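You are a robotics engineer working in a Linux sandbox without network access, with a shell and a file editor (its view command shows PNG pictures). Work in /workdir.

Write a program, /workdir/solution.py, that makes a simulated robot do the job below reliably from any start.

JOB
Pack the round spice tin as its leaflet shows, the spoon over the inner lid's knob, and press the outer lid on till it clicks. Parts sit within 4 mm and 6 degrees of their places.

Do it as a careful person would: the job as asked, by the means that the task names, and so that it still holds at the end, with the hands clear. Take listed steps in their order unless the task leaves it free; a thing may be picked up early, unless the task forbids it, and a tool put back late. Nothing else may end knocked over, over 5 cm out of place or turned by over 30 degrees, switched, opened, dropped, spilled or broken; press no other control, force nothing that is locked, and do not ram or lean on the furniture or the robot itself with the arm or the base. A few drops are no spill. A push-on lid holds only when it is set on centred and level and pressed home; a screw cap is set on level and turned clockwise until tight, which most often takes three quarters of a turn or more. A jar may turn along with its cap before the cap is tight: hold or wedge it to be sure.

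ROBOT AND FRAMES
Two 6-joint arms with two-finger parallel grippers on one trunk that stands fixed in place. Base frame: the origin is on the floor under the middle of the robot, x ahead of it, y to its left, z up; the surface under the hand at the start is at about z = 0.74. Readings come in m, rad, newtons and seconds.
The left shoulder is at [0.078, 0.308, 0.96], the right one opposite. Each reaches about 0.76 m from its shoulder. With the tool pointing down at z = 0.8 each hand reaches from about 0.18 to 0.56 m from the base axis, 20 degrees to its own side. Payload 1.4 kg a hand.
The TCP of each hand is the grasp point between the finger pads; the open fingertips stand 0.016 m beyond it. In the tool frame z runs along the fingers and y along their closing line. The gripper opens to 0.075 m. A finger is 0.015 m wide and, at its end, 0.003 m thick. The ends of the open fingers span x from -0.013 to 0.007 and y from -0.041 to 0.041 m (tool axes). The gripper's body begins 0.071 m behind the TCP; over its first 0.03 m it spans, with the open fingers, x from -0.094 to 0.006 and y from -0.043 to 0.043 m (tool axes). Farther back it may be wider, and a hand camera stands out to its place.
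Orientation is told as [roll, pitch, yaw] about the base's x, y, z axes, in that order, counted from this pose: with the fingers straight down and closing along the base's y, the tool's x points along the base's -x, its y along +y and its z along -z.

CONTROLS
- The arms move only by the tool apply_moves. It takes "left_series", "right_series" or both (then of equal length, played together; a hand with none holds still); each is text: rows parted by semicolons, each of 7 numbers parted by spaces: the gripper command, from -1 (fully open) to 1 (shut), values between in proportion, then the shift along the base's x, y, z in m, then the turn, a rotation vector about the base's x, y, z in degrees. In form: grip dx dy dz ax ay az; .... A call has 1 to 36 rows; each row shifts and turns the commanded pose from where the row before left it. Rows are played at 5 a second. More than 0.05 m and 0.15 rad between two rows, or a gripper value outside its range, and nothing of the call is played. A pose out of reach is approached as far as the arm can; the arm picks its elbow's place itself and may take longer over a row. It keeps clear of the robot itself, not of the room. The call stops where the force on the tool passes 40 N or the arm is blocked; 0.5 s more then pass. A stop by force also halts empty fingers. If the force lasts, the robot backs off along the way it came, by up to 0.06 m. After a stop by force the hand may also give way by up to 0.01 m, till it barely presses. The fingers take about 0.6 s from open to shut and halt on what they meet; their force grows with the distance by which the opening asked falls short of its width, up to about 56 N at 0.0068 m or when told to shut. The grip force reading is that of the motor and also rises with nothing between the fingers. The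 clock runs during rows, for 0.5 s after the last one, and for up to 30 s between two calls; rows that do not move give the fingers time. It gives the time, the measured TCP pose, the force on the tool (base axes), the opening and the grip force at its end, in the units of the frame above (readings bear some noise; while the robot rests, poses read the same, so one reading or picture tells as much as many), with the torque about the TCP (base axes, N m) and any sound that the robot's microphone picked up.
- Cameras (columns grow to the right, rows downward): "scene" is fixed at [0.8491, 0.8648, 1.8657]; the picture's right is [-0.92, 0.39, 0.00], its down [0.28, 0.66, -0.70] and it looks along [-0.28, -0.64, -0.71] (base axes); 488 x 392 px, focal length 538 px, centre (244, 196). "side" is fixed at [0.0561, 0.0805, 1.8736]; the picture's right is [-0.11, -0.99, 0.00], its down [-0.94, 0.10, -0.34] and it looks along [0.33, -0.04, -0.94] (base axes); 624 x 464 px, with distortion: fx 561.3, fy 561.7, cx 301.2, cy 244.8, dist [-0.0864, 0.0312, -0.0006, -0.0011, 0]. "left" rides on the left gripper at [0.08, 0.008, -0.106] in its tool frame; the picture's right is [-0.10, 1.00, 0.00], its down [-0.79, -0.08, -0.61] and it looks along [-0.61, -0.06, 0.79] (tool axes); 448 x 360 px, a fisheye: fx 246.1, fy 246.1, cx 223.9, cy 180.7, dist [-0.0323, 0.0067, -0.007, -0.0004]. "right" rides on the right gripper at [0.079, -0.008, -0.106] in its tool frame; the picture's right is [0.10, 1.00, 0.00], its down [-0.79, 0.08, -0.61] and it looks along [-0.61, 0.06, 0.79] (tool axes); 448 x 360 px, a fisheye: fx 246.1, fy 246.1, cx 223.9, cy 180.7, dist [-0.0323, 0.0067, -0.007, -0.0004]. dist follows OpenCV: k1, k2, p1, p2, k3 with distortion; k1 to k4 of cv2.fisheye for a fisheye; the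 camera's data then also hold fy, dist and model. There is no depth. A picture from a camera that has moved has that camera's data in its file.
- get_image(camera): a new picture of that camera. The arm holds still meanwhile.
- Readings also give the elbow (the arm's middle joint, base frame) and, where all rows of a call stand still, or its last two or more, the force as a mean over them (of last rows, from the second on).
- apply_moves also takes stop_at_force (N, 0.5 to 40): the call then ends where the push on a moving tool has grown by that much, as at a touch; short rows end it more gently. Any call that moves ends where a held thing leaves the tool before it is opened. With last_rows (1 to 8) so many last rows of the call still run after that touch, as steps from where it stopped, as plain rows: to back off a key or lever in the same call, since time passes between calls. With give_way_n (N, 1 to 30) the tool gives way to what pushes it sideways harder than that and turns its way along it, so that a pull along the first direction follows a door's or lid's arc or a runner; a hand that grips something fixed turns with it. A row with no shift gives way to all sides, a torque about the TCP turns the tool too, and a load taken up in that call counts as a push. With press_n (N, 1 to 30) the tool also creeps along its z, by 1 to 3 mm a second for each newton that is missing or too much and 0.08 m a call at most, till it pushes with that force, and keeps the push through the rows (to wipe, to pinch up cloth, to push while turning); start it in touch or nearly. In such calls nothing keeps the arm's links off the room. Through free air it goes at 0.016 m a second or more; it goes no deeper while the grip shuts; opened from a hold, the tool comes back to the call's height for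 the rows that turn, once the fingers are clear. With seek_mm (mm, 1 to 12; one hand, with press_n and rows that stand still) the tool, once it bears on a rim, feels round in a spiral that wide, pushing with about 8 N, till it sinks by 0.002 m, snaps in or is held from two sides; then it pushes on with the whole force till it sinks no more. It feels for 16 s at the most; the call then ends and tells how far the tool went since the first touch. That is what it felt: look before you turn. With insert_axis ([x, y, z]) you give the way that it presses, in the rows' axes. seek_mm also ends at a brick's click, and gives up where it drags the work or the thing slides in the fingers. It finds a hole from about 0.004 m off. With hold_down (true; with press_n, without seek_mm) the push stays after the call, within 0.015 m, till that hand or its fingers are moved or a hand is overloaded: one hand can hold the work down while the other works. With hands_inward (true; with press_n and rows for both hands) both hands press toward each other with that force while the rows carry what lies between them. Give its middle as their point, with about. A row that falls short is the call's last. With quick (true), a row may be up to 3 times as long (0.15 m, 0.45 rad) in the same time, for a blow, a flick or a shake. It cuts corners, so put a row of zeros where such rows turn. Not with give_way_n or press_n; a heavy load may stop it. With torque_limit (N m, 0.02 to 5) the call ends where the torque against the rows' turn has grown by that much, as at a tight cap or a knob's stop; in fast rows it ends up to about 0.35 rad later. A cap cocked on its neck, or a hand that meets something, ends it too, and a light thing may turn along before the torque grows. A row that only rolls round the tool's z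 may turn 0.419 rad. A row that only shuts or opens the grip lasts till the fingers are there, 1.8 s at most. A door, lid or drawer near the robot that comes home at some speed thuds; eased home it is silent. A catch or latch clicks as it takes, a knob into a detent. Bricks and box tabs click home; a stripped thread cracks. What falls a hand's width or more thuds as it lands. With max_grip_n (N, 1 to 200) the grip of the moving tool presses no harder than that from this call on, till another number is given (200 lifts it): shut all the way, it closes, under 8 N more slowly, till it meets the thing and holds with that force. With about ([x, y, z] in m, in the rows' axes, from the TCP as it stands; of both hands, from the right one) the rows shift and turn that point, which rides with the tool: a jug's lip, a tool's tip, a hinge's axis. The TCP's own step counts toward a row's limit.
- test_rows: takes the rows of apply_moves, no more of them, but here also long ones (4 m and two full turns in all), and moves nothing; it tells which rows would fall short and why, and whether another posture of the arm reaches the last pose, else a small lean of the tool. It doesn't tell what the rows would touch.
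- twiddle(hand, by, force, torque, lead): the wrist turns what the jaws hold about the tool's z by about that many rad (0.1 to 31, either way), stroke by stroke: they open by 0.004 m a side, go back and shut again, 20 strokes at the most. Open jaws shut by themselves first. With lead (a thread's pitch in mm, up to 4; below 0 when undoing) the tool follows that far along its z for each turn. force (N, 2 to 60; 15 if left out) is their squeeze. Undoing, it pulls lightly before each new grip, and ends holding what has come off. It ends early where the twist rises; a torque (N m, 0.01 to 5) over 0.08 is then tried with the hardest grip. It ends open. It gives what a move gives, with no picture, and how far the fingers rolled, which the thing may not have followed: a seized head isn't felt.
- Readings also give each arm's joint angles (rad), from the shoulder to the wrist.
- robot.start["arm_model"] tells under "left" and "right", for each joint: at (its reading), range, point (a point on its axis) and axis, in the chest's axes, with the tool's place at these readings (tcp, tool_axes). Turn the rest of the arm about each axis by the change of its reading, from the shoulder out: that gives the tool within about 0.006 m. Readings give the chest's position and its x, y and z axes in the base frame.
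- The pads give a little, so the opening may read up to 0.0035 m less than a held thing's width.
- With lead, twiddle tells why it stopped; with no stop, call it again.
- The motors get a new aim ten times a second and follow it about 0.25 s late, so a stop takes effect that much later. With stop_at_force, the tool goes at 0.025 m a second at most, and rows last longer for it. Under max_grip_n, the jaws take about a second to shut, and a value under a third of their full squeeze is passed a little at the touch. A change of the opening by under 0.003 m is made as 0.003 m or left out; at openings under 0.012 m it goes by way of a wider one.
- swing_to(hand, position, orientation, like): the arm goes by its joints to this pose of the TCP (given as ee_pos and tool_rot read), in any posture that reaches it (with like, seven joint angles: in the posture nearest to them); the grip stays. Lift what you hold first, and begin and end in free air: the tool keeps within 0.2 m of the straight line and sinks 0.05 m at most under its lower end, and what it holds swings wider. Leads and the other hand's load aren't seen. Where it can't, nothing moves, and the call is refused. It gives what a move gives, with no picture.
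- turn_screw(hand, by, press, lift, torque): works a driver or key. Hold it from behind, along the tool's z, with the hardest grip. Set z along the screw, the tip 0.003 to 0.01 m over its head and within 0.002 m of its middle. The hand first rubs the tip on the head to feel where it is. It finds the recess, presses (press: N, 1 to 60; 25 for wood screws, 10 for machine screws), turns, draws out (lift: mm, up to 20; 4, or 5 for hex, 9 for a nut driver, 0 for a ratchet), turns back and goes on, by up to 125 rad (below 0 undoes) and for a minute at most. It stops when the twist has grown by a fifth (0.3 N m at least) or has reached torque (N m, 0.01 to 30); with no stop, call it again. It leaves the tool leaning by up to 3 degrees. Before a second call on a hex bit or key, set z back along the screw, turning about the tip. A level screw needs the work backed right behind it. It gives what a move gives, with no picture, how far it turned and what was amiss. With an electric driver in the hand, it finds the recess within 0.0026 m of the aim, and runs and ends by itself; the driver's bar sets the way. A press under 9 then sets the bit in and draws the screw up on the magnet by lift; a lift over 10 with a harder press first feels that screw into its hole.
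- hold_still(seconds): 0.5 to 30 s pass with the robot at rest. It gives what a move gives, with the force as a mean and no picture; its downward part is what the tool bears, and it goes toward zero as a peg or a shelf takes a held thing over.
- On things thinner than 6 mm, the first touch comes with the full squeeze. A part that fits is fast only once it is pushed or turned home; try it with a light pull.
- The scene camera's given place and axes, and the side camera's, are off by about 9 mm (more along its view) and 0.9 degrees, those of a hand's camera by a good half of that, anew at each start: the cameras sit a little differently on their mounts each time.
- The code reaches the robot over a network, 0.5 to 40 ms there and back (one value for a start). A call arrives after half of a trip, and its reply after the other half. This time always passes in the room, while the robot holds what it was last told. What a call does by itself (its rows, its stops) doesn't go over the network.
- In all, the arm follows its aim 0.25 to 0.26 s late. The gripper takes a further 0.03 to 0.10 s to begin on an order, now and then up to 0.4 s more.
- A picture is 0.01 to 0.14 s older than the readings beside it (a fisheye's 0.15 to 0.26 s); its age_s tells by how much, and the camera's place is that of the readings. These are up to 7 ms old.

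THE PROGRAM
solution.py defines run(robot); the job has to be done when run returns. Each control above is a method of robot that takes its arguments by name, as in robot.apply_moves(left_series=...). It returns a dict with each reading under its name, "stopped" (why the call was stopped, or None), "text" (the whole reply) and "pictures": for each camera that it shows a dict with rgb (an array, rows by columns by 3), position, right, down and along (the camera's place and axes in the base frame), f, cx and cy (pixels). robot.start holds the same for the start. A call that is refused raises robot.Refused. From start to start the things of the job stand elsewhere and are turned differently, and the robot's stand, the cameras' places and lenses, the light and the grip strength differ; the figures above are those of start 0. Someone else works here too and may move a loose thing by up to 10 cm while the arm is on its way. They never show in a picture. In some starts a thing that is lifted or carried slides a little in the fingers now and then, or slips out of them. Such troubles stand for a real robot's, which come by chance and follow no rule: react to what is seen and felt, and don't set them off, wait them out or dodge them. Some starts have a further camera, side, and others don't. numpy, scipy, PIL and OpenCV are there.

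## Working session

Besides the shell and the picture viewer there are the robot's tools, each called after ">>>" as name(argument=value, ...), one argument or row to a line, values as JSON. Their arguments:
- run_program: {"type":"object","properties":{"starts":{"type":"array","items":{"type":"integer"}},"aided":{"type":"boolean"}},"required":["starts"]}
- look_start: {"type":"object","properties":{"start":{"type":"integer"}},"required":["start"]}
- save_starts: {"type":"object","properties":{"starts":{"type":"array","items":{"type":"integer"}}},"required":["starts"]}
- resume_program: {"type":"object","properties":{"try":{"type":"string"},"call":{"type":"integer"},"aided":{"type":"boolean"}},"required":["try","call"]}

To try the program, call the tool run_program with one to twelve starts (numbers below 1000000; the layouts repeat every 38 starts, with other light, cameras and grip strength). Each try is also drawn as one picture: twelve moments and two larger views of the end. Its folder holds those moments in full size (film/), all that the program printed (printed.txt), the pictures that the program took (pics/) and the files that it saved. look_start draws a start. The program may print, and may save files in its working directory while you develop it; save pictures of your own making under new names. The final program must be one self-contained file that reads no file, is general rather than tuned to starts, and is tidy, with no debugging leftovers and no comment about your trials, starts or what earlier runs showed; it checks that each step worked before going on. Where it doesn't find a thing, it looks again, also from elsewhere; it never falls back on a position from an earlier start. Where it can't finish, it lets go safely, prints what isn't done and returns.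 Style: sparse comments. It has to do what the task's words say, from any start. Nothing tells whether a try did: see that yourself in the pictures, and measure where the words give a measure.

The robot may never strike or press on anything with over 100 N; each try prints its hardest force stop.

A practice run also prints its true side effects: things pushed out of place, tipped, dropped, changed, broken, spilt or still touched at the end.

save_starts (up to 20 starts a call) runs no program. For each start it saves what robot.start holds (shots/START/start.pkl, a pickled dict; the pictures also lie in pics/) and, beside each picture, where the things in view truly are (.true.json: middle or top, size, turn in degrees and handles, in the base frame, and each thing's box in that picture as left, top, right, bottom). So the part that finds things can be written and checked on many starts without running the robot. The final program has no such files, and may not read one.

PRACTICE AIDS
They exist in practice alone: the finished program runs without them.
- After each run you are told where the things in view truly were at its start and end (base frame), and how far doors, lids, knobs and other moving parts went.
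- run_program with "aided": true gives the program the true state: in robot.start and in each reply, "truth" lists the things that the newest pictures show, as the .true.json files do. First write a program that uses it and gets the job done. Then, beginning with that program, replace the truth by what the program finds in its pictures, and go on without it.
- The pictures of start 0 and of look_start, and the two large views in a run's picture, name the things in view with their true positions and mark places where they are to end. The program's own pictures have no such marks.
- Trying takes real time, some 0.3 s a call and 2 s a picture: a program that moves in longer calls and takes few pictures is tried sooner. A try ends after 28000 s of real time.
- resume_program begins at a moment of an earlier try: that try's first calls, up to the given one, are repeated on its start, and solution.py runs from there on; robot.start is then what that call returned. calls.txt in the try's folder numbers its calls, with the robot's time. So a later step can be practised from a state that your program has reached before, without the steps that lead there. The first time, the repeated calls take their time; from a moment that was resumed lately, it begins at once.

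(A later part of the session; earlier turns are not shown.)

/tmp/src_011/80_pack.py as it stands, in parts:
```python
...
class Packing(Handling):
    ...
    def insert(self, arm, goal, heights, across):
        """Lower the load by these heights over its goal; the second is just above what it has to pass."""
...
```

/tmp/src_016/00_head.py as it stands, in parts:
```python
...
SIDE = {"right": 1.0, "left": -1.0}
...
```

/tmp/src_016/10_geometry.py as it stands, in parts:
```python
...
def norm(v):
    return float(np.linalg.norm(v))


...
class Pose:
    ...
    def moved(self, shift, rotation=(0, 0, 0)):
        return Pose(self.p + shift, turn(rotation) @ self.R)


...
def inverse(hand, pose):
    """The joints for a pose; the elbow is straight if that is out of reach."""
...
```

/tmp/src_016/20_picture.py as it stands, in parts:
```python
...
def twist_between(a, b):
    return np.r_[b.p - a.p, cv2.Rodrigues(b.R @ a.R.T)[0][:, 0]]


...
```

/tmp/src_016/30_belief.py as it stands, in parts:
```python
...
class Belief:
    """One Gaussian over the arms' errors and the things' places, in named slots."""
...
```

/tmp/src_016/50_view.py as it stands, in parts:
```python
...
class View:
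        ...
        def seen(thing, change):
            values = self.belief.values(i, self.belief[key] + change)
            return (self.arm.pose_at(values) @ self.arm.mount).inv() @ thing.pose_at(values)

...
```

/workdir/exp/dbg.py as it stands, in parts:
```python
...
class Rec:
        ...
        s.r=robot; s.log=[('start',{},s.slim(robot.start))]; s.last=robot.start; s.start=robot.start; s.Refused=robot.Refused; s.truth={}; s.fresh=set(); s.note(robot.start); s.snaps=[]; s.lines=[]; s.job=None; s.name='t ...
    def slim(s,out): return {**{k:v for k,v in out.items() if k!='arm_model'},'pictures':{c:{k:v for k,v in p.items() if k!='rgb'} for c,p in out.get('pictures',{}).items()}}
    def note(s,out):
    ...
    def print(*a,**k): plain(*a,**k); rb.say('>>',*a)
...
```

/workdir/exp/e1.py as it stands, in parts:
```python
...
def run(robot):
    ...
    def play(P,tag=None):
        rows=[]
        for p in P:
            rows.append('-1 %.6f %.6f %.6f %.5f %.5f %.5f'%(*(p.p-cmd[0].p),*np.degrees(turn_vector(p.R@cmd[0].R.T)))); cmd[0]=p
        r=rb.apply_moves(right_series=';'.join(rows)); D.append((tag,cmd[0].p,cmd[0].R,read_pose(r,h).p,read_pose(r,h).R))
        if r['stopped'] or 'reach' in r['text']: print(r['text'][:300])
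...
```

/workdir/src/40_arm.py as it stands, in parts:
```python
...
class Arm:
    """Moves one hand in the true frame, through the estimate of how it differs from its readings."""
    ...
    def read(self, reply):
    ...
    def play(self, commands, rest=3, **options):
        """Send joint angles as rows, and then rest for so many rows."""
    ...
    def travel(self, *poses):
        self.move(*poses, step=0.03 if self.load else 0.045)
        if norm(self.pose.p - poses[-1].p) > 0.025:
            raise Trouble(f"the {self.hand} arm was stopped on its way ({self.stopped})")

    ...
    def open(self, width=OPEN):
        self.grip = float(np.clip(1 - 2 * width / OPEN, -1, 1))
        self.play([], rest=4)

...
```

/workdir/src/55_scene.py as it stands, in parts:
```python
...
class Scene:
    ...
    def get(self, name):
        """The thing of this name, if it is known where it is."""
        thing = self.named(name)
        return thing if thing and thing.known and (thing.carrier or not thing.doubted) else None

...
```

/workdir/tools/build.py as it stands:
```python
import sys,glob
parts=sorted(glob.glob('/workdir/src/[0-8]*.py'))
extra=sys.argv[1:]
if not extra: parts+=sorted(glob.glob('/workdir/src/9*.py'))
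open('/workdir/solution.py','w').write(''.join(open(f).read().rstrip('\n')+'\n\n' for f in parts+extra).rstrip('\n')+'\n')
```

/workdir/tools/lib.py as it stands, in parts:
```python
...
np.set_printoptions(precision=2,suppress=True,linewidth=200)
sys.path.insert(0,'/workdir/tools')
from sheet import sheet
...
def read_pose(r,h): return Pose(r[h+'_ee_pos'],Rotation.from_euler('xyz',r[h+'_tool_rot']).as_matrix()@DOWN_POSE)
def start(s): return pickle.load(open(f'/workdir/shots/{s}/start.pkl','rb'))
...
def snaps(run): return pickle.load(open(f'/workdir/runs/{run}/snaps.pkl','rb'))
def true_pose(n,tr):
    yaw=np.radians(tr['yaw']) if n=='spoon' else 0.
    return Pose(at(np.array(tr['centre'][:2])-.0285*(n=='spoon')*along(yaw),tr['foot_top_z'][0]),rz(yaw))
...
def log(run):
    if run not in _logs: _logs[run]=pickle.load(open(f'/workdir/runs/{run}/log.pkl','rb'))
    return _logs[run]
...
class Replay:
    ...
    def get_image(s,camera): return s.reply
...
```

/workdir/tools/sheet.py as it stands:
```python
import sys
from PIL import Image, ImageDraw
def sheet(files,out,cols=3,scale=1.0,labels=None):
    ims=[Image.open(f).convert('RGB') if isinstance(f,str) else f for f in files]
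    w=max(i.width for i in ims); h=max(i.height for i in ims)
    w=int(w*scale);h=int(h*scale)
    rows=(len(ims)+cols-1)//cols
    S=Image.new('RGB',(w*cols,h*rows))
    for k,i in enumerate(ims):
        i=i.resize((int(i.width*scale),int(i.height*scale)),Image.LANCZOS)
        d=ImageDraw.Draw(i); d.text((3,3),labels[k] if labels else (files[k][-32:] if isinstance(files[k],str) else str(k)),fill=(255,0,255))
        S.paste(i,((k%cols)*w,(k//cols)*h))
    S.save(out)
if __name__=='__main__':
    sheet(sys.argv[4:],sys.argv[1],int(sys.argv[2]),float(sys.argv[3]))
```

```bash
cd /workdir/tools; export OMP_NUM_THREADS=1 OPENBLAS_NUM_THREADS=1; grep -n "stopped on its way" ../runs/017_start29/trace.txt | head -3; cat > /tmp/t29.py <<'E'
import sys; sys.path.insert(0,'/workdir/tools')
from lib import *
L=pickle.load(open('/workdir/runs/017_start29/log.pkl','rb'))
k0=int([l for l in open('/workdir/runs/017_start29/trace.txt') if 'stopped on its way' in l][0].split()[0])
for k in (k0-2,k0,k0+1):
    n,a,r=L[k]
    print(k,n,{x:(y if len(str(y))<60 else len(y.split(';'))) for x,y in a.items()}); print('\n'.join(l[:200] for l in r['text'].split('\n') if not l.startswith(('left','truth','chest'))))
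print(L[k0][1]['right_series'].replace('; ','\n'))
print(json.dumps(start(0)['arm_model']['right'],default=lambda x:np.round(x,3).tolist())[:1500])
E
python3 /tmp/t29.py
```

```text
348:378 >> inner lid: the right arm was stopped on its way (None)
363:391 >> inner lid: the right arm was stopped on its way (None)
374:400 >> inner lid: the right arm was stopped on its way (None)
376 apply_moves {'right_series': 15}
time_s: 733.7
right_ee_pos: [0.4506, -0.0537, 0.9248]
right_tool_rot: [-0.003, -0.325, 0.679]
right_wrist_force: [1.9, 0.1, 0.0]
right_mean force: [1.14, 0.55, -0.2]
right_ft_torque: [-0.01, -0.02, -0.07]
right_grip_width: 0.0749
right_gripper_force: 0.0
right_joint angles: [0.562, 0.627, 0.0, 1.213, 0.979, 1.538, -0.112]
right_elbow: [0.2079, -0.207, 1.1741]
right joints allow a turn about the tool's z of: [2.269, -1.92]
378 apply_moves {'right_series': 25}
time_s: 740.8
right_ee_pos: [0.5673, -0.1415, 0.952]
right_tool_rot: [0.213, 0.253, -1.372]
right_wrist_force: [-5.0, 0.8, -2.9]
right_mean force: [-5.46, -0.5, -2.43]
right_ft_torque: [-0.01, -0.32, -0.02]
right_grip_width: 0.0749
right_gripper_force: 0.1
right_joint angles: [0.141, 0.937, 0.0, 0.654, 1.342, 1.311, 1.567]
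right_elbow: [0.291, -0.2669, 1.1159]
right joints allow a turn about the tool's z of: [0.349, 0.0]
379 apply_moves {'right_series': 11}
time_s: 743.6
right_ee_pos: [0.5375, -0.1416, 0.905]
right_tool_rot: [0.086, 0.253, -1.395]
right_wrist_force: [4.9, 0.2, 0.2]
right_mean force: [4.08, 0.17, 0.24]
right_ft_torque: [0.09, 0.03, 0.0]
right_grip_width: 0.0749
right_gripper_force: 0.0
right_joint angles: [0.152, 0.892, 0.0, 0.911, 1.257, 1.316, 1.567]
right_elbow: [0.2829, -0.2661, 1.1262]
right joints allow a turn about the tool's z of: [0.349, -0.698]
-1.0000 0.003950 -0.001883 -0.004739 -0.8015 0.3810 -0.6391
-1.0000 0.000000 0.000000 0.000000 0.0000 0.0000 0.0000
-1.0000 -0.003594 -0.008330 0.002809 -0.4787 0.8220 -4.1396
-1.0000 -0.003594 -0.008330 0.002809 -0.4787 0.8220 -4.1396
-1.0000 -0.005952 -0.009186 0.000681 -0.2869 1.7343 -7.0383
-1.0000 -0.005924 -0.009254 0.000689 -0.1181 1.8029 -7.0217
-1.0000 -0.005904 -0.009325 0.000709 0.0605 1.8477 -7.0066
-1.0000 -0.005936 -0.009317 0.000746 0.2729 1.8834 -6.9871
-1.0000 -0.007288 -0.006584 0.001118 1.3913 2.3859 -6.8048
-1.0000 -0.005811 -0.009510 0.000932 0.5821 1.9307 -6.9729
-1.0000 -0.005810 -0.009583 0.000994 0.7741 1.8735 -6.9626
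-1.0000 -0.005816 -0.009654 0.001058 0.9608 1.7917 -6.9533
-1.0000 0.010873 0.000617 -0.003519 0.4055 1.3462 -3.4716
-1.0000 0.010731 0.000143 -0.004113 0.3745 1.3530 -3.4851
-1.0000 0.017343 -0.000728 0.001597 1.2716 1.5285 -6.9621
-1.0000 0.017278 -0.000731 0.001727 1.4472 1.3971 -6.9521
-1.0000 0.017210 -0.000729 0.001863 1.6065 1.2477 -6.9422
-1.0000 0.017141 -0.000721 0.002003 1.7472 1.0826 -6.9323
-1.0000 0.017071 -0.000705 0.002145 1.8675 0.9045 -6.9225
-1.0000 0.017000 -0.000681 0.002285 1.9658 0.7164 -6.9130
-1.0000 0.016931 -0.000649 0.002420 2.0408 0.5214 -6.9041
-1.0000 0.000000 0.000000 0.000000 0.0000 0.0000 0.0000
-1.0000 0 0 0 0 0 0
-1.0000 0 0 0 0 0 0
-1.0000 0 0 0 0 0 0
{"at": [0.47665, 0.16965, 0.0, 1.47393, 1.48615, 1.55771, 0.47333], "range": [[-2.58309, 3.01942], [-1.53589, 2.05949], [0.0, 0.0], [0.03491, 3.05433], [-1.53589, 1.53589], [0.03491, 3.10669], [-2.05949, 2.05949]], "point": [[0.06, -0.3, -0.0409], [0.0778, -0.2908, 0.0], [0.0778, -0.2908, 0.0], [0.1173, -0.2704, 0.2602], [0.3383, -0.1563, 0.3023], [0.3742, -0.1378, 0.2287], [0.3393, -0.1553, 0.193]], "axis": [[0.0, 0.0, 1.0], [-0.4588, 0.8886, 0.0], [0.0, 0.0, 0.0], [-0.4588, 0.8886, 0.0], [-0.4588, 0.8886, 0.0], [-0.8885, -0.4587, -0.012], [0.0046, 0.0172, -0.9998]], "slides": [false, false, false, false, false, false, false], "tcp": [0.2959, -0.1532, 0.0618], "tool_axes": [[-1.0, -0.0034, -0.0047], [-0.0035, 0.9998, 0.0171], [0.0046, 0.0172, -0.9998]]}
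```

```bash
cd /workdir; cat > exp/wrist.py <<'E'
def main(J,rb):
    a=J.right
    def go(q,tag=''):
        a.play(np.linspace(a.command,q,6)[1:],rest=4); r=rb.last
        print(tag,'cmd',np.round(q,2),'lag',np.round((a.q-q)*1000).astype(int),'F',np.round(a.force,1),a.stopped or '',[l[38:] for l in r['text'].split('\n') if l.startswith('right joints')])
    go(np.array([0.143,0.7,0.9,1.0,1.317,1.568]))
    go(np.array([0.143,0.915,0.691,1.458,1.317,1.568]),'same')
    for c in ('scene','side'):
        try: rb.get_image(camera=c)
        except Exception: pass
    for q5,q6 in ((1.317,1.568),(1.57,1.568),(1.82,1.568),(1.57,0),(1.2,0),(1.57,-1.568),(1.57,.8)):
        go(np.array([0.143,0.5,1.0,1.1,q5,q6]))
        go(np.array([0.143,0.5,1.0,1.5,q5,q6]),'   bent')
E
python3 tools/build.py exp/dbg.py exp/wrist.py
```

```text
(no output)
```

>>> run_program(
  starts=[29],
  aided=true,
)

```text
start 29: the program ran to its end; ended at 47 s after 18 calls; force stops 0; side effects: none; picture: runs/018_start29/film.png
truly, at the start (base frame, m): round spice tin middle [0.518, -0.069, 0.768], turned -92.0 degrees; salt cup middle [0.609, 0.212, 0.761], turned -111.0 degrees; turmeric cup middle [0.318, 0.238, 0.761], turned 43.0 degrees; chilli cup middle [0.456, 0.109, 0.761], turned 84.0 degrees; fenugreek cup middle [0.621, 0.096, 0.761], turned -81.0 degrees; cumin cup middle [0.279, 0.101, 0.761], turned -49.0 degrees; coriander cup middle [0.438, 0.236, 0.761], turned 97.0 degrees; pepper cup middle [0.375, 0.04, 0.761], turned 77.0 degrees; flat inner lid middle [0.351, -0.3, 0.751], turned -95.0 degrees; brass spice spoon middle [0.31, -0.079, 0.747], turned -110.0 degrees; deep outer lid middle [0.575, -0.294, 0.765], turned 1.0 degrees
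truly, at the end (base frame, m): round spice tin middle [0.518, -0.069, 0.768], turned -92.0 degrees; salt cup middle [0.609, 0.212, 0.761], turned -111.0 degrees; turmeric cup middle [0.318, 0.238, 0.761], turned 43.0 degrees; chilli cup middle [0.456, 0.109, 0.761], turned 84.0 degrees; fenugreek cup middle [0.621, 0.096, 0.761], turned -81.0 degrees; cumin cup middle [0.279, 0.101, 0.761], turned -49.0 degrees; coriander cup middle [0.438, 0.236, 0.761], turned 97.0 degrees; pepper cup middle [0.375, 0.04, 0.761], turned 77.0 degrees; flat inner lid middle [0.351, -0.3, 0.751], turned -95.0 degrees; brass spice spoon middle [0.31, -0.079, 0.747], turned -110.0 degrees; deep outer lid middle [0.575, -0.294, 0.765], turned 1.0 degrees
 cmd [0.14 0.7  0.9  1.   1.32 1.57] lag [  2 -16  15   7   8  -6] F [-2.8 -1.4 -1.1]  ["ol's z of: [0.349, -0.698]"]
same cmd [0.14 0.92 0.69 1.46 1.32 1.57] lag [  3 -21  21 -93   4   0] F [-2.7 -0.4 -1.6]  ["ol's z of: [0.349, -0.175]"]
 cmd [0.14 0.5  1.   1.1  1.32 1.57] lag [  3  21 -13  18   6   1] F [2.8 0.7 1.5]  ["ol's z of: [0.349, -1.047]"]
   bent cmd [0.14 0.5  1.   1.5  1.32 1.57] lag [  1  13   7 -54   2   1] F [ 0.9  0.9 -0.3]  ["ol's z of: [0.349, -0.175]"]
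 cmd [0.14 0.5  1.   1.1  1.57 1.57] lag [ 3  7 10  2 -8  1] F [ 1.6 -0.1 -0.1]  ["ol's z of: [0.349, -1.047]"]
   bent cmd [0.14 0.5  1.   1.5  1.57 1.57] lag [  0   5   9 -55  -7  -1] F [-1.7  0.6 -1.1]  ["ol's z of: [0.349, -0.175]"]
 cmd [0.14 0.5  1.   1.1  1.82 1.57] lag [ 3  9  0 15 -8  2] F [-0.7  0.4 -0.9]  ["ol's z of: [0.349, -0.873]"]
   bent cmd [0.14 0.5  1.   1.5  1.82 1.57] lag [  2   8   4 -50  -8   3] F [ 0.   0.  -1.3]  ["ol's z of: [0.349, -0.175]"]
 cmd [0.14 0.5  1.   1.1  1.57 0.  ] lag [ 1  4 -3 21 11 10] F [-1.2 -0.4 -1.6]  ["ol's z of: [2.094, -2.094]"]
   bent cmd [0.14 0.5  1.   1.5  1.57 0.  ] lag [  1   4  -1 -52   7   4] F [-1.1  0.1 -1.9]  ["ol's z of: [2.094, -2.094]"]
 cmd [0.14 0.5  1.   1.1  1.2  0.  ] lag [  4   5 -13  14  15   3] F [-1.1 -0.2  1. ]  ["ol's z of: [2.094, -2.094]"]
   bent cmd [0.14 0.5  1.   1.5  1.2  0.  ] lag [  3   4  -2 -55   4   3] F [ 1.2 -0.8  0.6]  ["ol's z of: [2.094, -2.094]"]
 cmd [ 0.14  0.5   1.    1.1   1.57 -1.57] lag [ 1  6 -1 10 -7  6] F [0.7 0.5 1.5]  ["ol's z of: [0.873, -0.349]"]
   bent cmd [ 0.14  0.5   1.    1.5   1.57 -1.57] lag [  2   4   1 -52  -3   5] F [1.2 1.  0.6]  ["ol's z of: [0.175, -0.349]"]
 cmd [0.14 0.5  1.   1.1  1.57 0.8 ] lag [ 2  4  1  9 -3 -1] F [0. 0. 0.]  ["ol's z of: [1.222, -2.967]"]
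   bent cmd [0.14 0.5  1.   1.5  1.57 0.8 ] lag [  0   3  -4 -52  -5   1] F [1.2 0.  0.4]  ["ol's z of: [1.222, -0.349]"]
ERR inn 285.0 out 232.1 spo 199.0 sal 295.4 fen 227.6 chi 230.6 tur 338.2 pep 128.3 cor 277.1 cum 342.2 spoonyaw -170.0 z 0 0 0
tin moved 0 nudges 0 calls 19 pics 0 t 47 cpu 0
```

```bash
cd /workdir; cat > exp/wrist.py <<'E'
def main(J,rb):
    a=J.right
    def go(q,tag=''):
        a.play(np.linspace(a.command,q,3)[1:],rest=4); r=rb.last; d=twist_between(a.aim,a.reading)
        print(tag,np.round(q,2),'lag',np.round((a.q-q)*1000).astype(int),'F%.0f'%norm(a.force),np.round(d[:3]*1000),a.stopped or '')
    for q2,q3,q5,q6 in ((.915,.69,1.317,1.568),(.915,.69,1.57,0),(.5,1.0,1.57,0),(.0,1.5,1.57,0)):
        for q4 in (1.2,1.3,1.36,1.42,1.48): go(np.array([0.143,q2,q3,q4,q5,q6]))
    for q6 in (1.85,1.92,1.98,2.04): go(np.array([.143,.3,1.3,1.1,1.57,q6]))
E
python3 tools/build.py exp/dbg.py exp/wrist.py
```

```text
(no output)
```

>>> run_program(
  starts=[29],
)

```text
start 29: the program ran to its end; ended at 50 s after 24 calls; force stops 0; side effects: none; picture: runs/019_start29/film.png
truly, at the start (base frame, m): round spice tin middle [0.518, -0.069, 0.768], turned -92.0 degrees; salt cup middle [0.609, 0.212, 0.761], turned -111.0 degrees; turmeric cup middle [0.318, 0.238, 0.761], turned 43.0 degrees; chilli cup middle [0.456, 0.109, 0.761], turned 84.0 degrees; fenugreek cup middle [0.621, 0.096, 0.761], turned -81.0 degrees; cumin cup middle [0.279, 0.101, 0.761], turned -49.0 degrees; coriander cup middle [0.438, 0.236, 0.761], turned 97.0 degrees; pepper cup middle [0.375, 0.04, 0.761], turned 77.0 degrees; flat inner lid middle [0.351, -0.3, 0.751], turned -95.0 degrees; brass spice spoon middle [0.31, -0.079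, 0.747], turned -110.0 degrees; deep outer lid middle [0.575, -0.294, 0.765], turned 1.0 degrees
truly, at the end (base frame, m): round spice tin middle [0.518, -0.069, 0.768], turned -92.0 degrees; salt cup middle [0.609, 0.212, 0.761], turned -111.0 degrees; turmeric cup middle [0.318, 0.238, 0.761], turned 43.0 degrees; chilli cup middle [0.456, 0.109, 0.761], turned 84.0 degrees; fenugreek cup middle [0.621, 0.096, 0.761], turned -81.0 degrees; cumin cup middle [0.279, 0.101, 0.761], turned -49.0 degrees; coriander cup middle [0.438, 0.236, 0.761], turned 97.0 degrees; pepper cup middle [0.375, 0.04, 0.761], turned 77.0 degrees; flat inner lid middle [0.351, -0.3, 0.751], turned -95.0 degrees; brass spice spoon middle [0.31, -0.079, 0.747], turned -110.0 degrees; deep outer lid middle [0.575, -0.294, 0.765], turned 1.0 degrees; spice tin leaflet middle [0.796, 0.023, 0.873], turned -87.0 degrees
 [0.14 0.92 0.69 1.2  1.32 1.57] lag [  5 -27  32 -23   9  -3] F4 [-1.  1.  5.] 
 [0.14 0.92 0.69 1.3  1.32 1.57] lag [  2 -17  14 -10   4   0] F3 [-0.  1.  5.] 
 [0.14 0.92 0.69 1.36 1.32 1.57] lag [  2  -6  -6 -12   4   0] F2 [4. 1. 5.] 
 [0.14 0.92 0.69 1.42 1.32 1.57] lag [  2  -1 -16 -59   4  -1] F1 [15.  3.  6.] 
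 [0.14 0.92 0.69 1.48 1.32 1.57] lag [   2   -1    0 -117    4    2] F1 [26.  4.  3.] 
 [0.14 0.92 0.69 1.2  1.57 0.  ] lag [  1   7 -28  16 -11   7] F4 [1. 3. 4.] 
 [0.14 0.92 0.69 1.3  1.57 0.  ] lag [  0   9  -5  -1 -10   5] F3 [ 1.  2. -3.] 
 [0.14 0.92 0.69 1.36 1.57 0.  ] lag [ 1 10  2 -4 -7  5] F1 [ 0.  2. -5.] 
 [0.14 0.92 0.69 1.42 1.57 0.  ] lag [  1  11   1 -55  -6   4] F1 [12.  3. -6.] 
 [0.14 0.92 0.69 1.48 1.57 0.  ] lag [   3    5    0 -120   -6    4] F1 [28.  7. -4.] 
 [0.14 0.5  1.   1.2  1.57 0.  ] lag [  4  24 -31  23  -2   5] F4 [ 1.  2. -2.] 
 [0.14 0.5  1.   1.3  1.57 0.  ] lag [  3  19 -14  -2  -2   6] F1 [ 4.  2. -4.] 
 [0.14 0.5  1.   1.36 1.57 0.  ] lag [  2  17 -10 -11  -5   4] F3 [ 5.  2. -4.] 
 [0.14 0.5  1.   1.42 1.57 0.  ] lag [  1  18 -12   0  -5   6] F1 [ 3.  2. -4.] 
 [0.14 0.5  1.   1.48 1.57 0.  ] lag [  0  14  -4 -35  -5   4] F1 [10.  3. -4.] 
 [0.14 0.   1.5  1.2  1.57 0.  ] lag [  3  20 -13  13  -1   5] F2 [ 1.  2. -3.] 
 [0.14 0.   1.5  1.3  1.57 0.  ] lag [  2  17 -10  -5  -2   5] F1 [ 4.  2. -2.] 
 [0.14 0.   1.5  1.36 1.57 0.  ] lag [  4  17 -10  -9  -2   5] F2 [ 5.  2. -2.] 
 [0.14 0.   1.5  1.42 1.57 0.  ] lag [  4  15  -8 -11  -1   4] F0 [ 5.  2. -2.] 
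 [0.14 0.   1.5  1.48 1.57 0.  ] lag [ 4 16 -8 -8 -4  4] F1 [ 5.  2. -2.] 
 [0.14 0.3  1.3  1.1  1.57 1.85] lag [ 2 -8 10  2 -3 -4] F2 [-3.  1. -1.] 
 [0.14 0.3  1.3  1.1  1.57 1.92] lag [ 2 -2  1  1 -3  0] F2 [-1.  1.  1.] 
 [0.14 0.3  1.3  1.1  1.57 1.98] lag [ 2 -3  2 -4 -3 -6] F1 [-0.  1.  1.] 
 [0.14 0.3  1.3  1.1  1.57 2.04] lag [ 4 -3  2 -3  0 -1] F0 [-0.  2.  1.] 
 nudges 0 calls 25 pics 0 t 50 cpu 0
```

```bash
cd /workdir/tools; export OMP_NUM_THREADS=1 OPENBLAS_NUM_THREADS=1; cat > t_cap.py <<'E'
from lib import *
rows=[]
for f in sorted(glob.glob('/workdir/runs/01[3-9]*/log.pkl')):
    L=pickle.load(open(f,'rb')); aim={h:read_pose(L[0][2],h) for h in SIDE}
    for k,(n,a,r) in enumerate(L[1:],1):
        if n!='apply_moves': continue
        h='left' if 'left_series' in a else 'right'
        for row in a[h+'_series'].split(';'):
            v=np.array(row.split(),float); aim[h]=aim[h].moved(v[1:4],np.radians(v[4:]))
        if r.get('stopped') or 'out of reach' in r['text']:
            for g in SIDE: aim[g]=read_pose(r,g)
            continue
        if not row.strip().endswith('0 0 0 0 0 0'): continue
        qc,qm=inverse(h,aim[h]),inverse(h,read_pose(r,h)); rows.append((f.split('/')[-2],k,h,qc,qm,np.array(r[h+'_wrist_force'])))
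print(len(rows))
sel=[x for x in rows if x[3][3]>1.3]; print(len(sel)); seen=set()
for f,k,h,qc,qm,F in sorted(sel,key=lambda x:x[3][2]):
    key=tuple(np.round(qc[1:4]/.04))
    if key in seen or qc[3]<1.34 and abs(qm[3]-qc[3])<.03: continue
    seen.add(key); print(f,k,h[0],qc,np.round((qm-qc)*1000).astype(int)[1:4],'F%.0f'%norm(F),'<<<' if qm[3]-qc[3]<-.035 else '')
E
python3 t_cap.py | head -100
```

```text
7065
900
016_start3 165 r [0.57 1.03 0.49 1.46 1.94 1.2 ] [  5 -17 -37] F4 <<<
017_start33 502 r [ 0.61  1.14  0.55  1.54  1.58 -0.39] [-39  78 -43] F1 <<<
017_start29 437 r [0.13 0.95 0.65 1.49 1.31 1.57] [  -9   -2 -141] F4 <<<
015_start14 253 l [ 0.57  0.89  0.66  1.34  1.45 -0.12] [ -3 -19   6] F3 
017_start29 378 r [0.14 0.94 0.66 1.48 1.3  1.58] [   3   -8 -136] F6 <<<
016_start7 16 l [ 0.55  0.89  0.68  1.4   1.56 -0.04] [-11  12 -10] F2 
017_start29 398 r [ 0.61  1.03  0.68  1.37  1.82 -1.47] [  4 -22  -5] F6 
014_start7 7 r [ 0.36  0.86  0.68  1.47  1.54 -0.02] [-7  0 -7] F3 
016_start7 7 r [ 0.36  0.86  0.68  1.48  1.54 -0.02] [-18  20 -19] F4 
015_start2 18 r [-0.21  0.88  0.68  1.36  1.41 -0.42] [-16  -2  10] F1 
019_start29 4 r [0.14 0.91 0.69 1.42 1.32 1.57] [ -1 -16 -59] F1 <<<
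019_start29 3 r [0.14 0.91 0.69 1.36 1.32 1.57] [ -6  -6 -12] F2 
018_start29 2 r [0.14 0.92 0.69 1.46 1.32 1.57] [-21  21 -93] F3 <<<
017_start29 400 r [0.14 0.89 0.69 1.45 1.31 1.58] [ 36 -35 -98] F1 <<<
016_start7 96 r [ 0.84  1.05  0.7   1.42  1.54 -1.57] [-21  24 -24] F2 
017_start29 387 r [ 0.27  0.84  0.7   1.33  1.17 -1.06] [-28  43 -36] F4 <<<
017_start33 512 r [0.8  1.   0.7  1.35 1.98 1.22] [ -3 -32  42] F2 
016_start6 8 r [ 0.37  0.85  0.71  1.46  1.56 -0.08] [-29  27 -21] F2 
016_start3 173 r [0.42 0.98 0.71 1.38 1.54 1.67] [30  3 -3] F2 
016_start3 151 r [0.15 1.04 0.72 1.35 1.28 1.51] [-13  15 -16] F1 
016_start18 138 r [0.09 0.99 0.73 1.46 1.74 1.83] [  1 -15   3] F3 
016_start6 174 r [0.18 0.92 0.74 1.53 1.58 1.08] [-13   7  -6] F3 
016_start6 17 l [0.56 0.85 0.74 1.35 1.57 0.  ] [-31  32 -19] F3 
017_start33 498 r [ 0.61  1.11  0.75  1.36  1.57 -0.38] [-48  55 -30] F1 
015_start5 8 r [ 0.36  0.83  0.75  1.43  1.52 -0.08] [-15   8 -14] F3 
017_start1 423 r [ 0.19  0.93  0.77  1.45  1.36 -1.19] [-6  0 -4] F3 
015_start14 7 r [ 0.37  0.81  0.77  1.41  1.57 -0.01] [-29  35 -27] F3 
015_start11 8 r [ 0.38  0.81  0.78  1.4   1.61 -0.07] [-7 -4 -8] F3 
016_start7 294 r [0.48 0.94 0.79 1.37 1.55 0.  ] [-15  -3  11] F1 
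017_start9 112 l [ 0.41  0.99  0.8   1.37  1.58 -1.74] [-18  11  -9] F2 
017_start29 383 r [0.31 0.92 0.8  1.35 1.59 1.74] [-11  14 -14] F2 
014_start17 104 r [ 0.4   1.03  0.8   1.36  1.44 -1.35] [-14   5   3] F1 
017_start29 372 r [0.29 0.89 0.81 1.36 1.57 1.74] [ 36 -28  15] F2 
016_start18 7 r [ 0.37  0.78  0.81  1.38  1.55 -0.03] [-22  22 -16] F3 
017_start1 417 r [ 0.44  0.99  0.82  1.42  1.56 -1.64] [-9  0 -6] F3 
017_start29 394 r [0.43 0.88 0.82 1.31 1.8  1.49] [ 54 -63  41] F3 
017_start29 444 r [0.29 0.88 0.82 1.35 1.57 1.74] [ 40 -36  12] F3 
014_start27 8 r [ 0.38  0.78  0.82  1.37  1.6  -0.03] [-17  12 -12] F2 
017_start33 481 r [ 1.11  0.95  0.83  1.41  1.57 -0.77] [  1  36 -25] F1 
015_start0 7 r [ 0.37  0.78  0.83  1.37  1.57 -0.12] [-29  18 -11] F1 
017_start29 405 r [0.29 0.92 0.83 1.35 1.57 1.73] [ 13 -23  12] F1 
016_start3 51 l [0.84 1.09 0.84 1.37 0.95 1.22] [  6  46 -33] F1 
017_start1 520 r [ 0.83  0.93  0.85  1.38  1.57 -0.02] [ 16  17 -14] F2 
017_start9 884 r [0.21 0.9  0.86 1.47 1.28 1.47] [-21  32 -19] F1 
017_start9 878 r [ 0.45  0.92  0.87  1.38  1.33 -1.44] [-30  44 -34] F3 
017_start9 1084 r [ 0.6   0.81  0.88  1.48  1.54 -1.68] [  1  52 -39] F2 <<<
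017_start9 880 r [0.21 0.86 0.88 1.47 1.28 1.48] [  9  43 -26] F2 
014_start8 62 r [ 0.33  0.74  0.89  1.37  1.52 -0.26] [-8 -8  2] F2 
016_start18 247 r [ 0.46  0.82  0.89  1.37  1.43 -1.16] [-32  42 -36] F3 <<<
015_start0 224 r [ 0.29  0.73  0.91  1.38  1.48 -0.63] [-20  15  -7] F3 
017_start33 600 r [0.79 0.88 0.91 1.34 1.78 1.17] [-27  21  -3] F2 
017_start1 398 r [-0.15  0.96  0.93  1.36  1.85 -1.48] [-8 -2  0] F3 
016_start7 246 r [0.89 0.91 0.93 1.31 1.53 0.04] [ 15  34 -34] F2 
015_start5 166 r [ 0.29  0.86  0.94  1.35  1.53 -1.  ] [22 -3  2] F2 
014_start8 151 r [0.39 0.76 0.94 1.4  1.6  0.29] [-9  5 -7] F3 
014_start7 164 r [0.89 0.91 0.94 1.3  1.54 0.03] [ 18  26 -30] F2 
017_start9 1076 r [ 0.6   0.88  0.96  1.35  1.53 -1.68] [-32  55 -47] F2 <<<
016_start18 257 r [0.33 0.75 0.97 1.37 1.52 1.71] [20 -1  7] F3 
016_start18 58 l [0.41 1.03 0.97 1.43 0.98 0.97] [27  0 -7] F1 
015_start0 193 l [0.38 0.68 0.97 1.45 1.57 0.12] [-31  36 -20] F2 
015_start2 20 r [ 0.3   0.69  0.98  1.37  1.46 -0.41] [-18  -5  -3] F1 
014_start8 67 l [0.35 0.65 0.99 1.46 1.56 0.27] [-9  7 -8] F3 
017_start33 402 r [0.55 0.74 0.99 1.47 1.57 1.65] [ 31 -40  28] F2 
018_start29 14 r [ 0.14  0.5   1.    1.5   1.2  -0.  ] [  4  -2 -55] F2 <<<
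019_start29 14 r [ 0.14  0.5   1.    1.42  1.57 -0.  ] [ 18 -12   0] F1 
019_start29 13 r [ 0.14  0.5   1.    1.36  1.57 -0.  ] [ 17 -10 -11] F3 
019_start29 15 r [ 0.14  0.5   1.    1.48  1.57 -0.  ] [ 14  -4 -35] F1 
017_start33 18 r [ 0.32  0.66  1.    1.34  1.49 -0.38] [-7 -2 -2] F2 
015_start14 283 l [0.28 0.68 1.01 1.43 1.53 0.69] [-12   3  -4] F3 
017_start9 874 r [0.37 0.85 1.02 1.33 1.56 1.63] [-42  60 -38] F3 <<<
016_start7 12 l [0.32 0.65 1.02 1.48 1.6  0.27] [-17  19 -14] F3 
017_start33 23 l [0.42 0.6  1.03 1.37 1.6  0.09] [-15  11 -11] F3 
017_start33 404 r [ 0.87  0.76  1.03  1.41  1.85 -1.54] [5 6 2] F1 
016_start18 158 r [0.22 0.77 1.04 1.36 1.76 1.75] [-16  21 -17] F3 
014_start4 160 l [0.37 0.61 1.04 1.4  1.63 0.21] [-24  32 -20] F3 
017_start9 1086 r [0.23 0.78 1.04 1.37 1.27 1.46] [10 22  5] F3 
014_start8 84 l [0.28 0.61 1.05 1.46 1.56 0.27] [-12  12  -8] F2 
014_start8 8 l [0.31 0.62 1.06 1.44 1.56 0.37] [-10   7  -8] F3 
014_start8 117 l [ 0.86  0.65  1.06  1.46  1.51 -0.72] [-12  13 -15] F1 
016_start6 13 l [0.33 0.62 1.06 1.44 1.62 0.31] [-15   9  -3] F3 
015_start0 217 l [ 0.87  0.61  1.08  1.36  1.46 -0.64] [-12   3   2] F2 
015_start10 8 l [0.34 0.6  1.1  1.41 1.63 0.36] [-13   9  -9] F3 
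015_start14 249 l [0.35 0.58 1.1  1.36 1.54 0.28] [-9 -2 -1] F3 
015_start16 14 l [0.36 0.59 1.12 1.39 1.69 0.38] [-16  16 -15] F2 
015_start0 23 r [ 0.23  0.6   1.12  1.48  1.56 -0.11] [-21  19 -15] F3 
014_start9 8 l [0.34 0.57 1.12 1.39 1.63 0.32] [-25  28 -18] F2 
017_start33 27 l [ 0.96  0.55  1.13  1.34  1.55 -0.46] [-14  21 -22] F3 
017_start1 550 r [ 0.15  0.68  1.13  1.46  1.36 -1.84] [ -8   5 -12] F2 
017_start24 574 l [ 0.8   0.52  1.13  1.46  1.56 -0.71] [ 22 -22   1] F2 
014_start1 9 l [0.33 0.57 1.14 1.37 1.6  0.32] [-13  10 -10] F3 
014_start4 167 r [ 0.13  0.5   1.15  1.47  1.57 -0.03] [-12   8  -9] F2 
015_start14 208 l [0.33 0.87 1.15 1.46 0.98 0.92] [20  5 -7] F1 
014_start8 101 l [0.26 0.55 1.15 1.42 1.57 0.41] [-10  12  -6] F2 
016_start19 24 r [ 0.25  0.58  1.16  1.45  1.58 -0.1 ] [-15  14 -15] F1 
014_start4 164 l [ 0.89  0.53  1.17  1.38  1.54 -0.44] [-15  11  -6] F2 
014_start4 147 r [0.17 0.54 1.17 1.47 1.59 0.  ] [-10  -1  -7] F3 
017_start24 23 r [ 0.23  0.56  1.18  1.42  1.54 -0.02] [-16  15 -13] F2 
016_start7 287 r [ 0.59  0.63  1.18  1.35  1.56 -1.61] [18  0 -8] F2 
```

```bash
cd /workdir/tools; export OMP_NUM_THREADS=1 OPENBLAS_NUM_THREADS=1; cat > /tmp/t_cap2.py <<'E'
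import sys; sys.path.insert(0,'/workdir/tools')
from lib import *
np.set_printoptions(precision=3)
def arm_of(run,h):
    s=pickle.load(open(f'/workdir/runs/{run}/snaps.pkl','rb'))[-1]; B=Belief(); B.mean,B.covariance,B.slots=s['mean'],s['cov'],s['slots']
    a=Arm.__new__(Arm); a.belief,a.hand=B,h; return a
a=arm_of('017_start29','right'); print(a.belief['right'].reshape(6,6))
for q in ([.143,.914,.69,1.363,1.32,1.57],[.143,.92,.69,1.36,1.57,0],[.141,.937,.654,1.342,1.311,1.567],[.143,.514,.996,1.445,1.57,0],[.143,.016,1.492,1.472,1.57,0]):
    print(np.array(q),inverse('right',a.true_pose(np.array(q),0,a.belief['right'])))
for run,q in (('016_start3',[.57,1.035,.473,1.423,1.94,1.2]),('017_start33',[.61,1.10,.628,1.497,1.58,-.39]),('016_start6',[.18,.907,.747,1.524,1.58,1.08]),('014_start7',[.36,.853,.68,1.463,1.54,0]),('017_start9',[.6,.81,.93,1.44,1.54,-1.68])):
    a=arm_of(run,'right'); print(run,a.belief['right'][:6],np.array(q),inverse('right',a.true_pose(np.array(q),0,a.belief['right'])))
E
python3 /tmp/t_cap2.py
```

```text
[[-0.001  0.005  0.001  0.092  0.002 -0.04 ]
 [-0.003 -0.004 -0.004  0.003  0.004  0.002]
 [-0.    -0.001 -0.001 -0.001 -0.001 -0.001]
 [ 0.    -0.    -0.    -0.001  0.    -0.   ]
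 [-0.     0.     0.001 -0.003  0.014 -0.001]
 [-0.002  0.001 -0.002 -0.002  0.002 -0.   ]]
[0.143 0.914 0.69  1.363 1.32  1.57 ] [0.134 1.162 0.24  1.655 1.31  1.518]
[0.143 0.92  0.69  1.36  1.57  0.   ] [ 0.139  1.17   0.24   1.664  1.568 -0.048]
[0.141 0.937 0.654 1.342 1.311 1.567] [0.132 1.168 0.24  1.616 1.301 1.515]
[0.143 0.514 0.996 1.445 1.57  0.   ] [ 0.138  0.642  0.813  1.6    1.567 -0.049]
[0.143 0.016 1.492 1.472 1.57  0.   ] [ 0.135  0.103  1.42   1.555  1.567 -0.052]
016_start3 [-0.001  0.004  0.002  0.049  0.016  0.005] [0.57  1.035 0.473 1.423 1.94  1.2  ] [0.565 1.159 0.24  1.572 1.958 1.191]
017_start33 [-0.003 -0.005  0.004 -0.057 -0.016 -0.011] [ 0.61   1.1    0.628  1.497  1.58  -0.39 ] [ 0.621  0.992  0.837  1.337  1.567 -0.384]
016_start6 [-0.     0.003 -0.002 -0.015 -0.001  0.019] [0.18  0.907 0.747 1.524 1.58  1.08 ] [0.184 0.847 0.852 1.447 1.586 1.1  ]
014_start7 [-0.001 -0.004  0.003 -0.014  0.025 -0.044] [0.36  0.853 0.68  1.463 1.54  0.   ] [ 0.375  0.797  0.778  1.39   1.569 -0.04 ]
017_start9 [-0.002  0.008 -0.004 -0.047  0.019 -0.005] [ 0.6   0.81  0.93  1.44  1.54 -1.68] [ 0.625  0.744  1.039  1.339  1.569 -1.664]
```

```bash
cd /workdir/tools; cp -r ../src /tmp/src_017; cat > /tmp/e1.py <<'E'
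import sys; sys.path.insert(0,'/workdir/tools')
from ed import *
import os; os.chdir('/workdir')
print(open('tools/ed.py').read())
E
python3 /tmp/e1.py
```

```text
def sub(f,a,b):
    f='/workdir/src/'+f if '/' not in f else f
    s=open(f).read(); assert s.count(a)==1,(f,s.count(a),a[:80]); open(f,'w').write(s.replace(a,b))
def between(f,a,b,new):
    f='/workdir/src/'+f if '/' not in f else f
    s=open(f).read(); assert s.count(a)==1,(f,s.count(a),a); i=s.index(a); j=s.index(b,i+1) if b else len(s); open(f,'w').write(s[:i]+new+s[j:])
```

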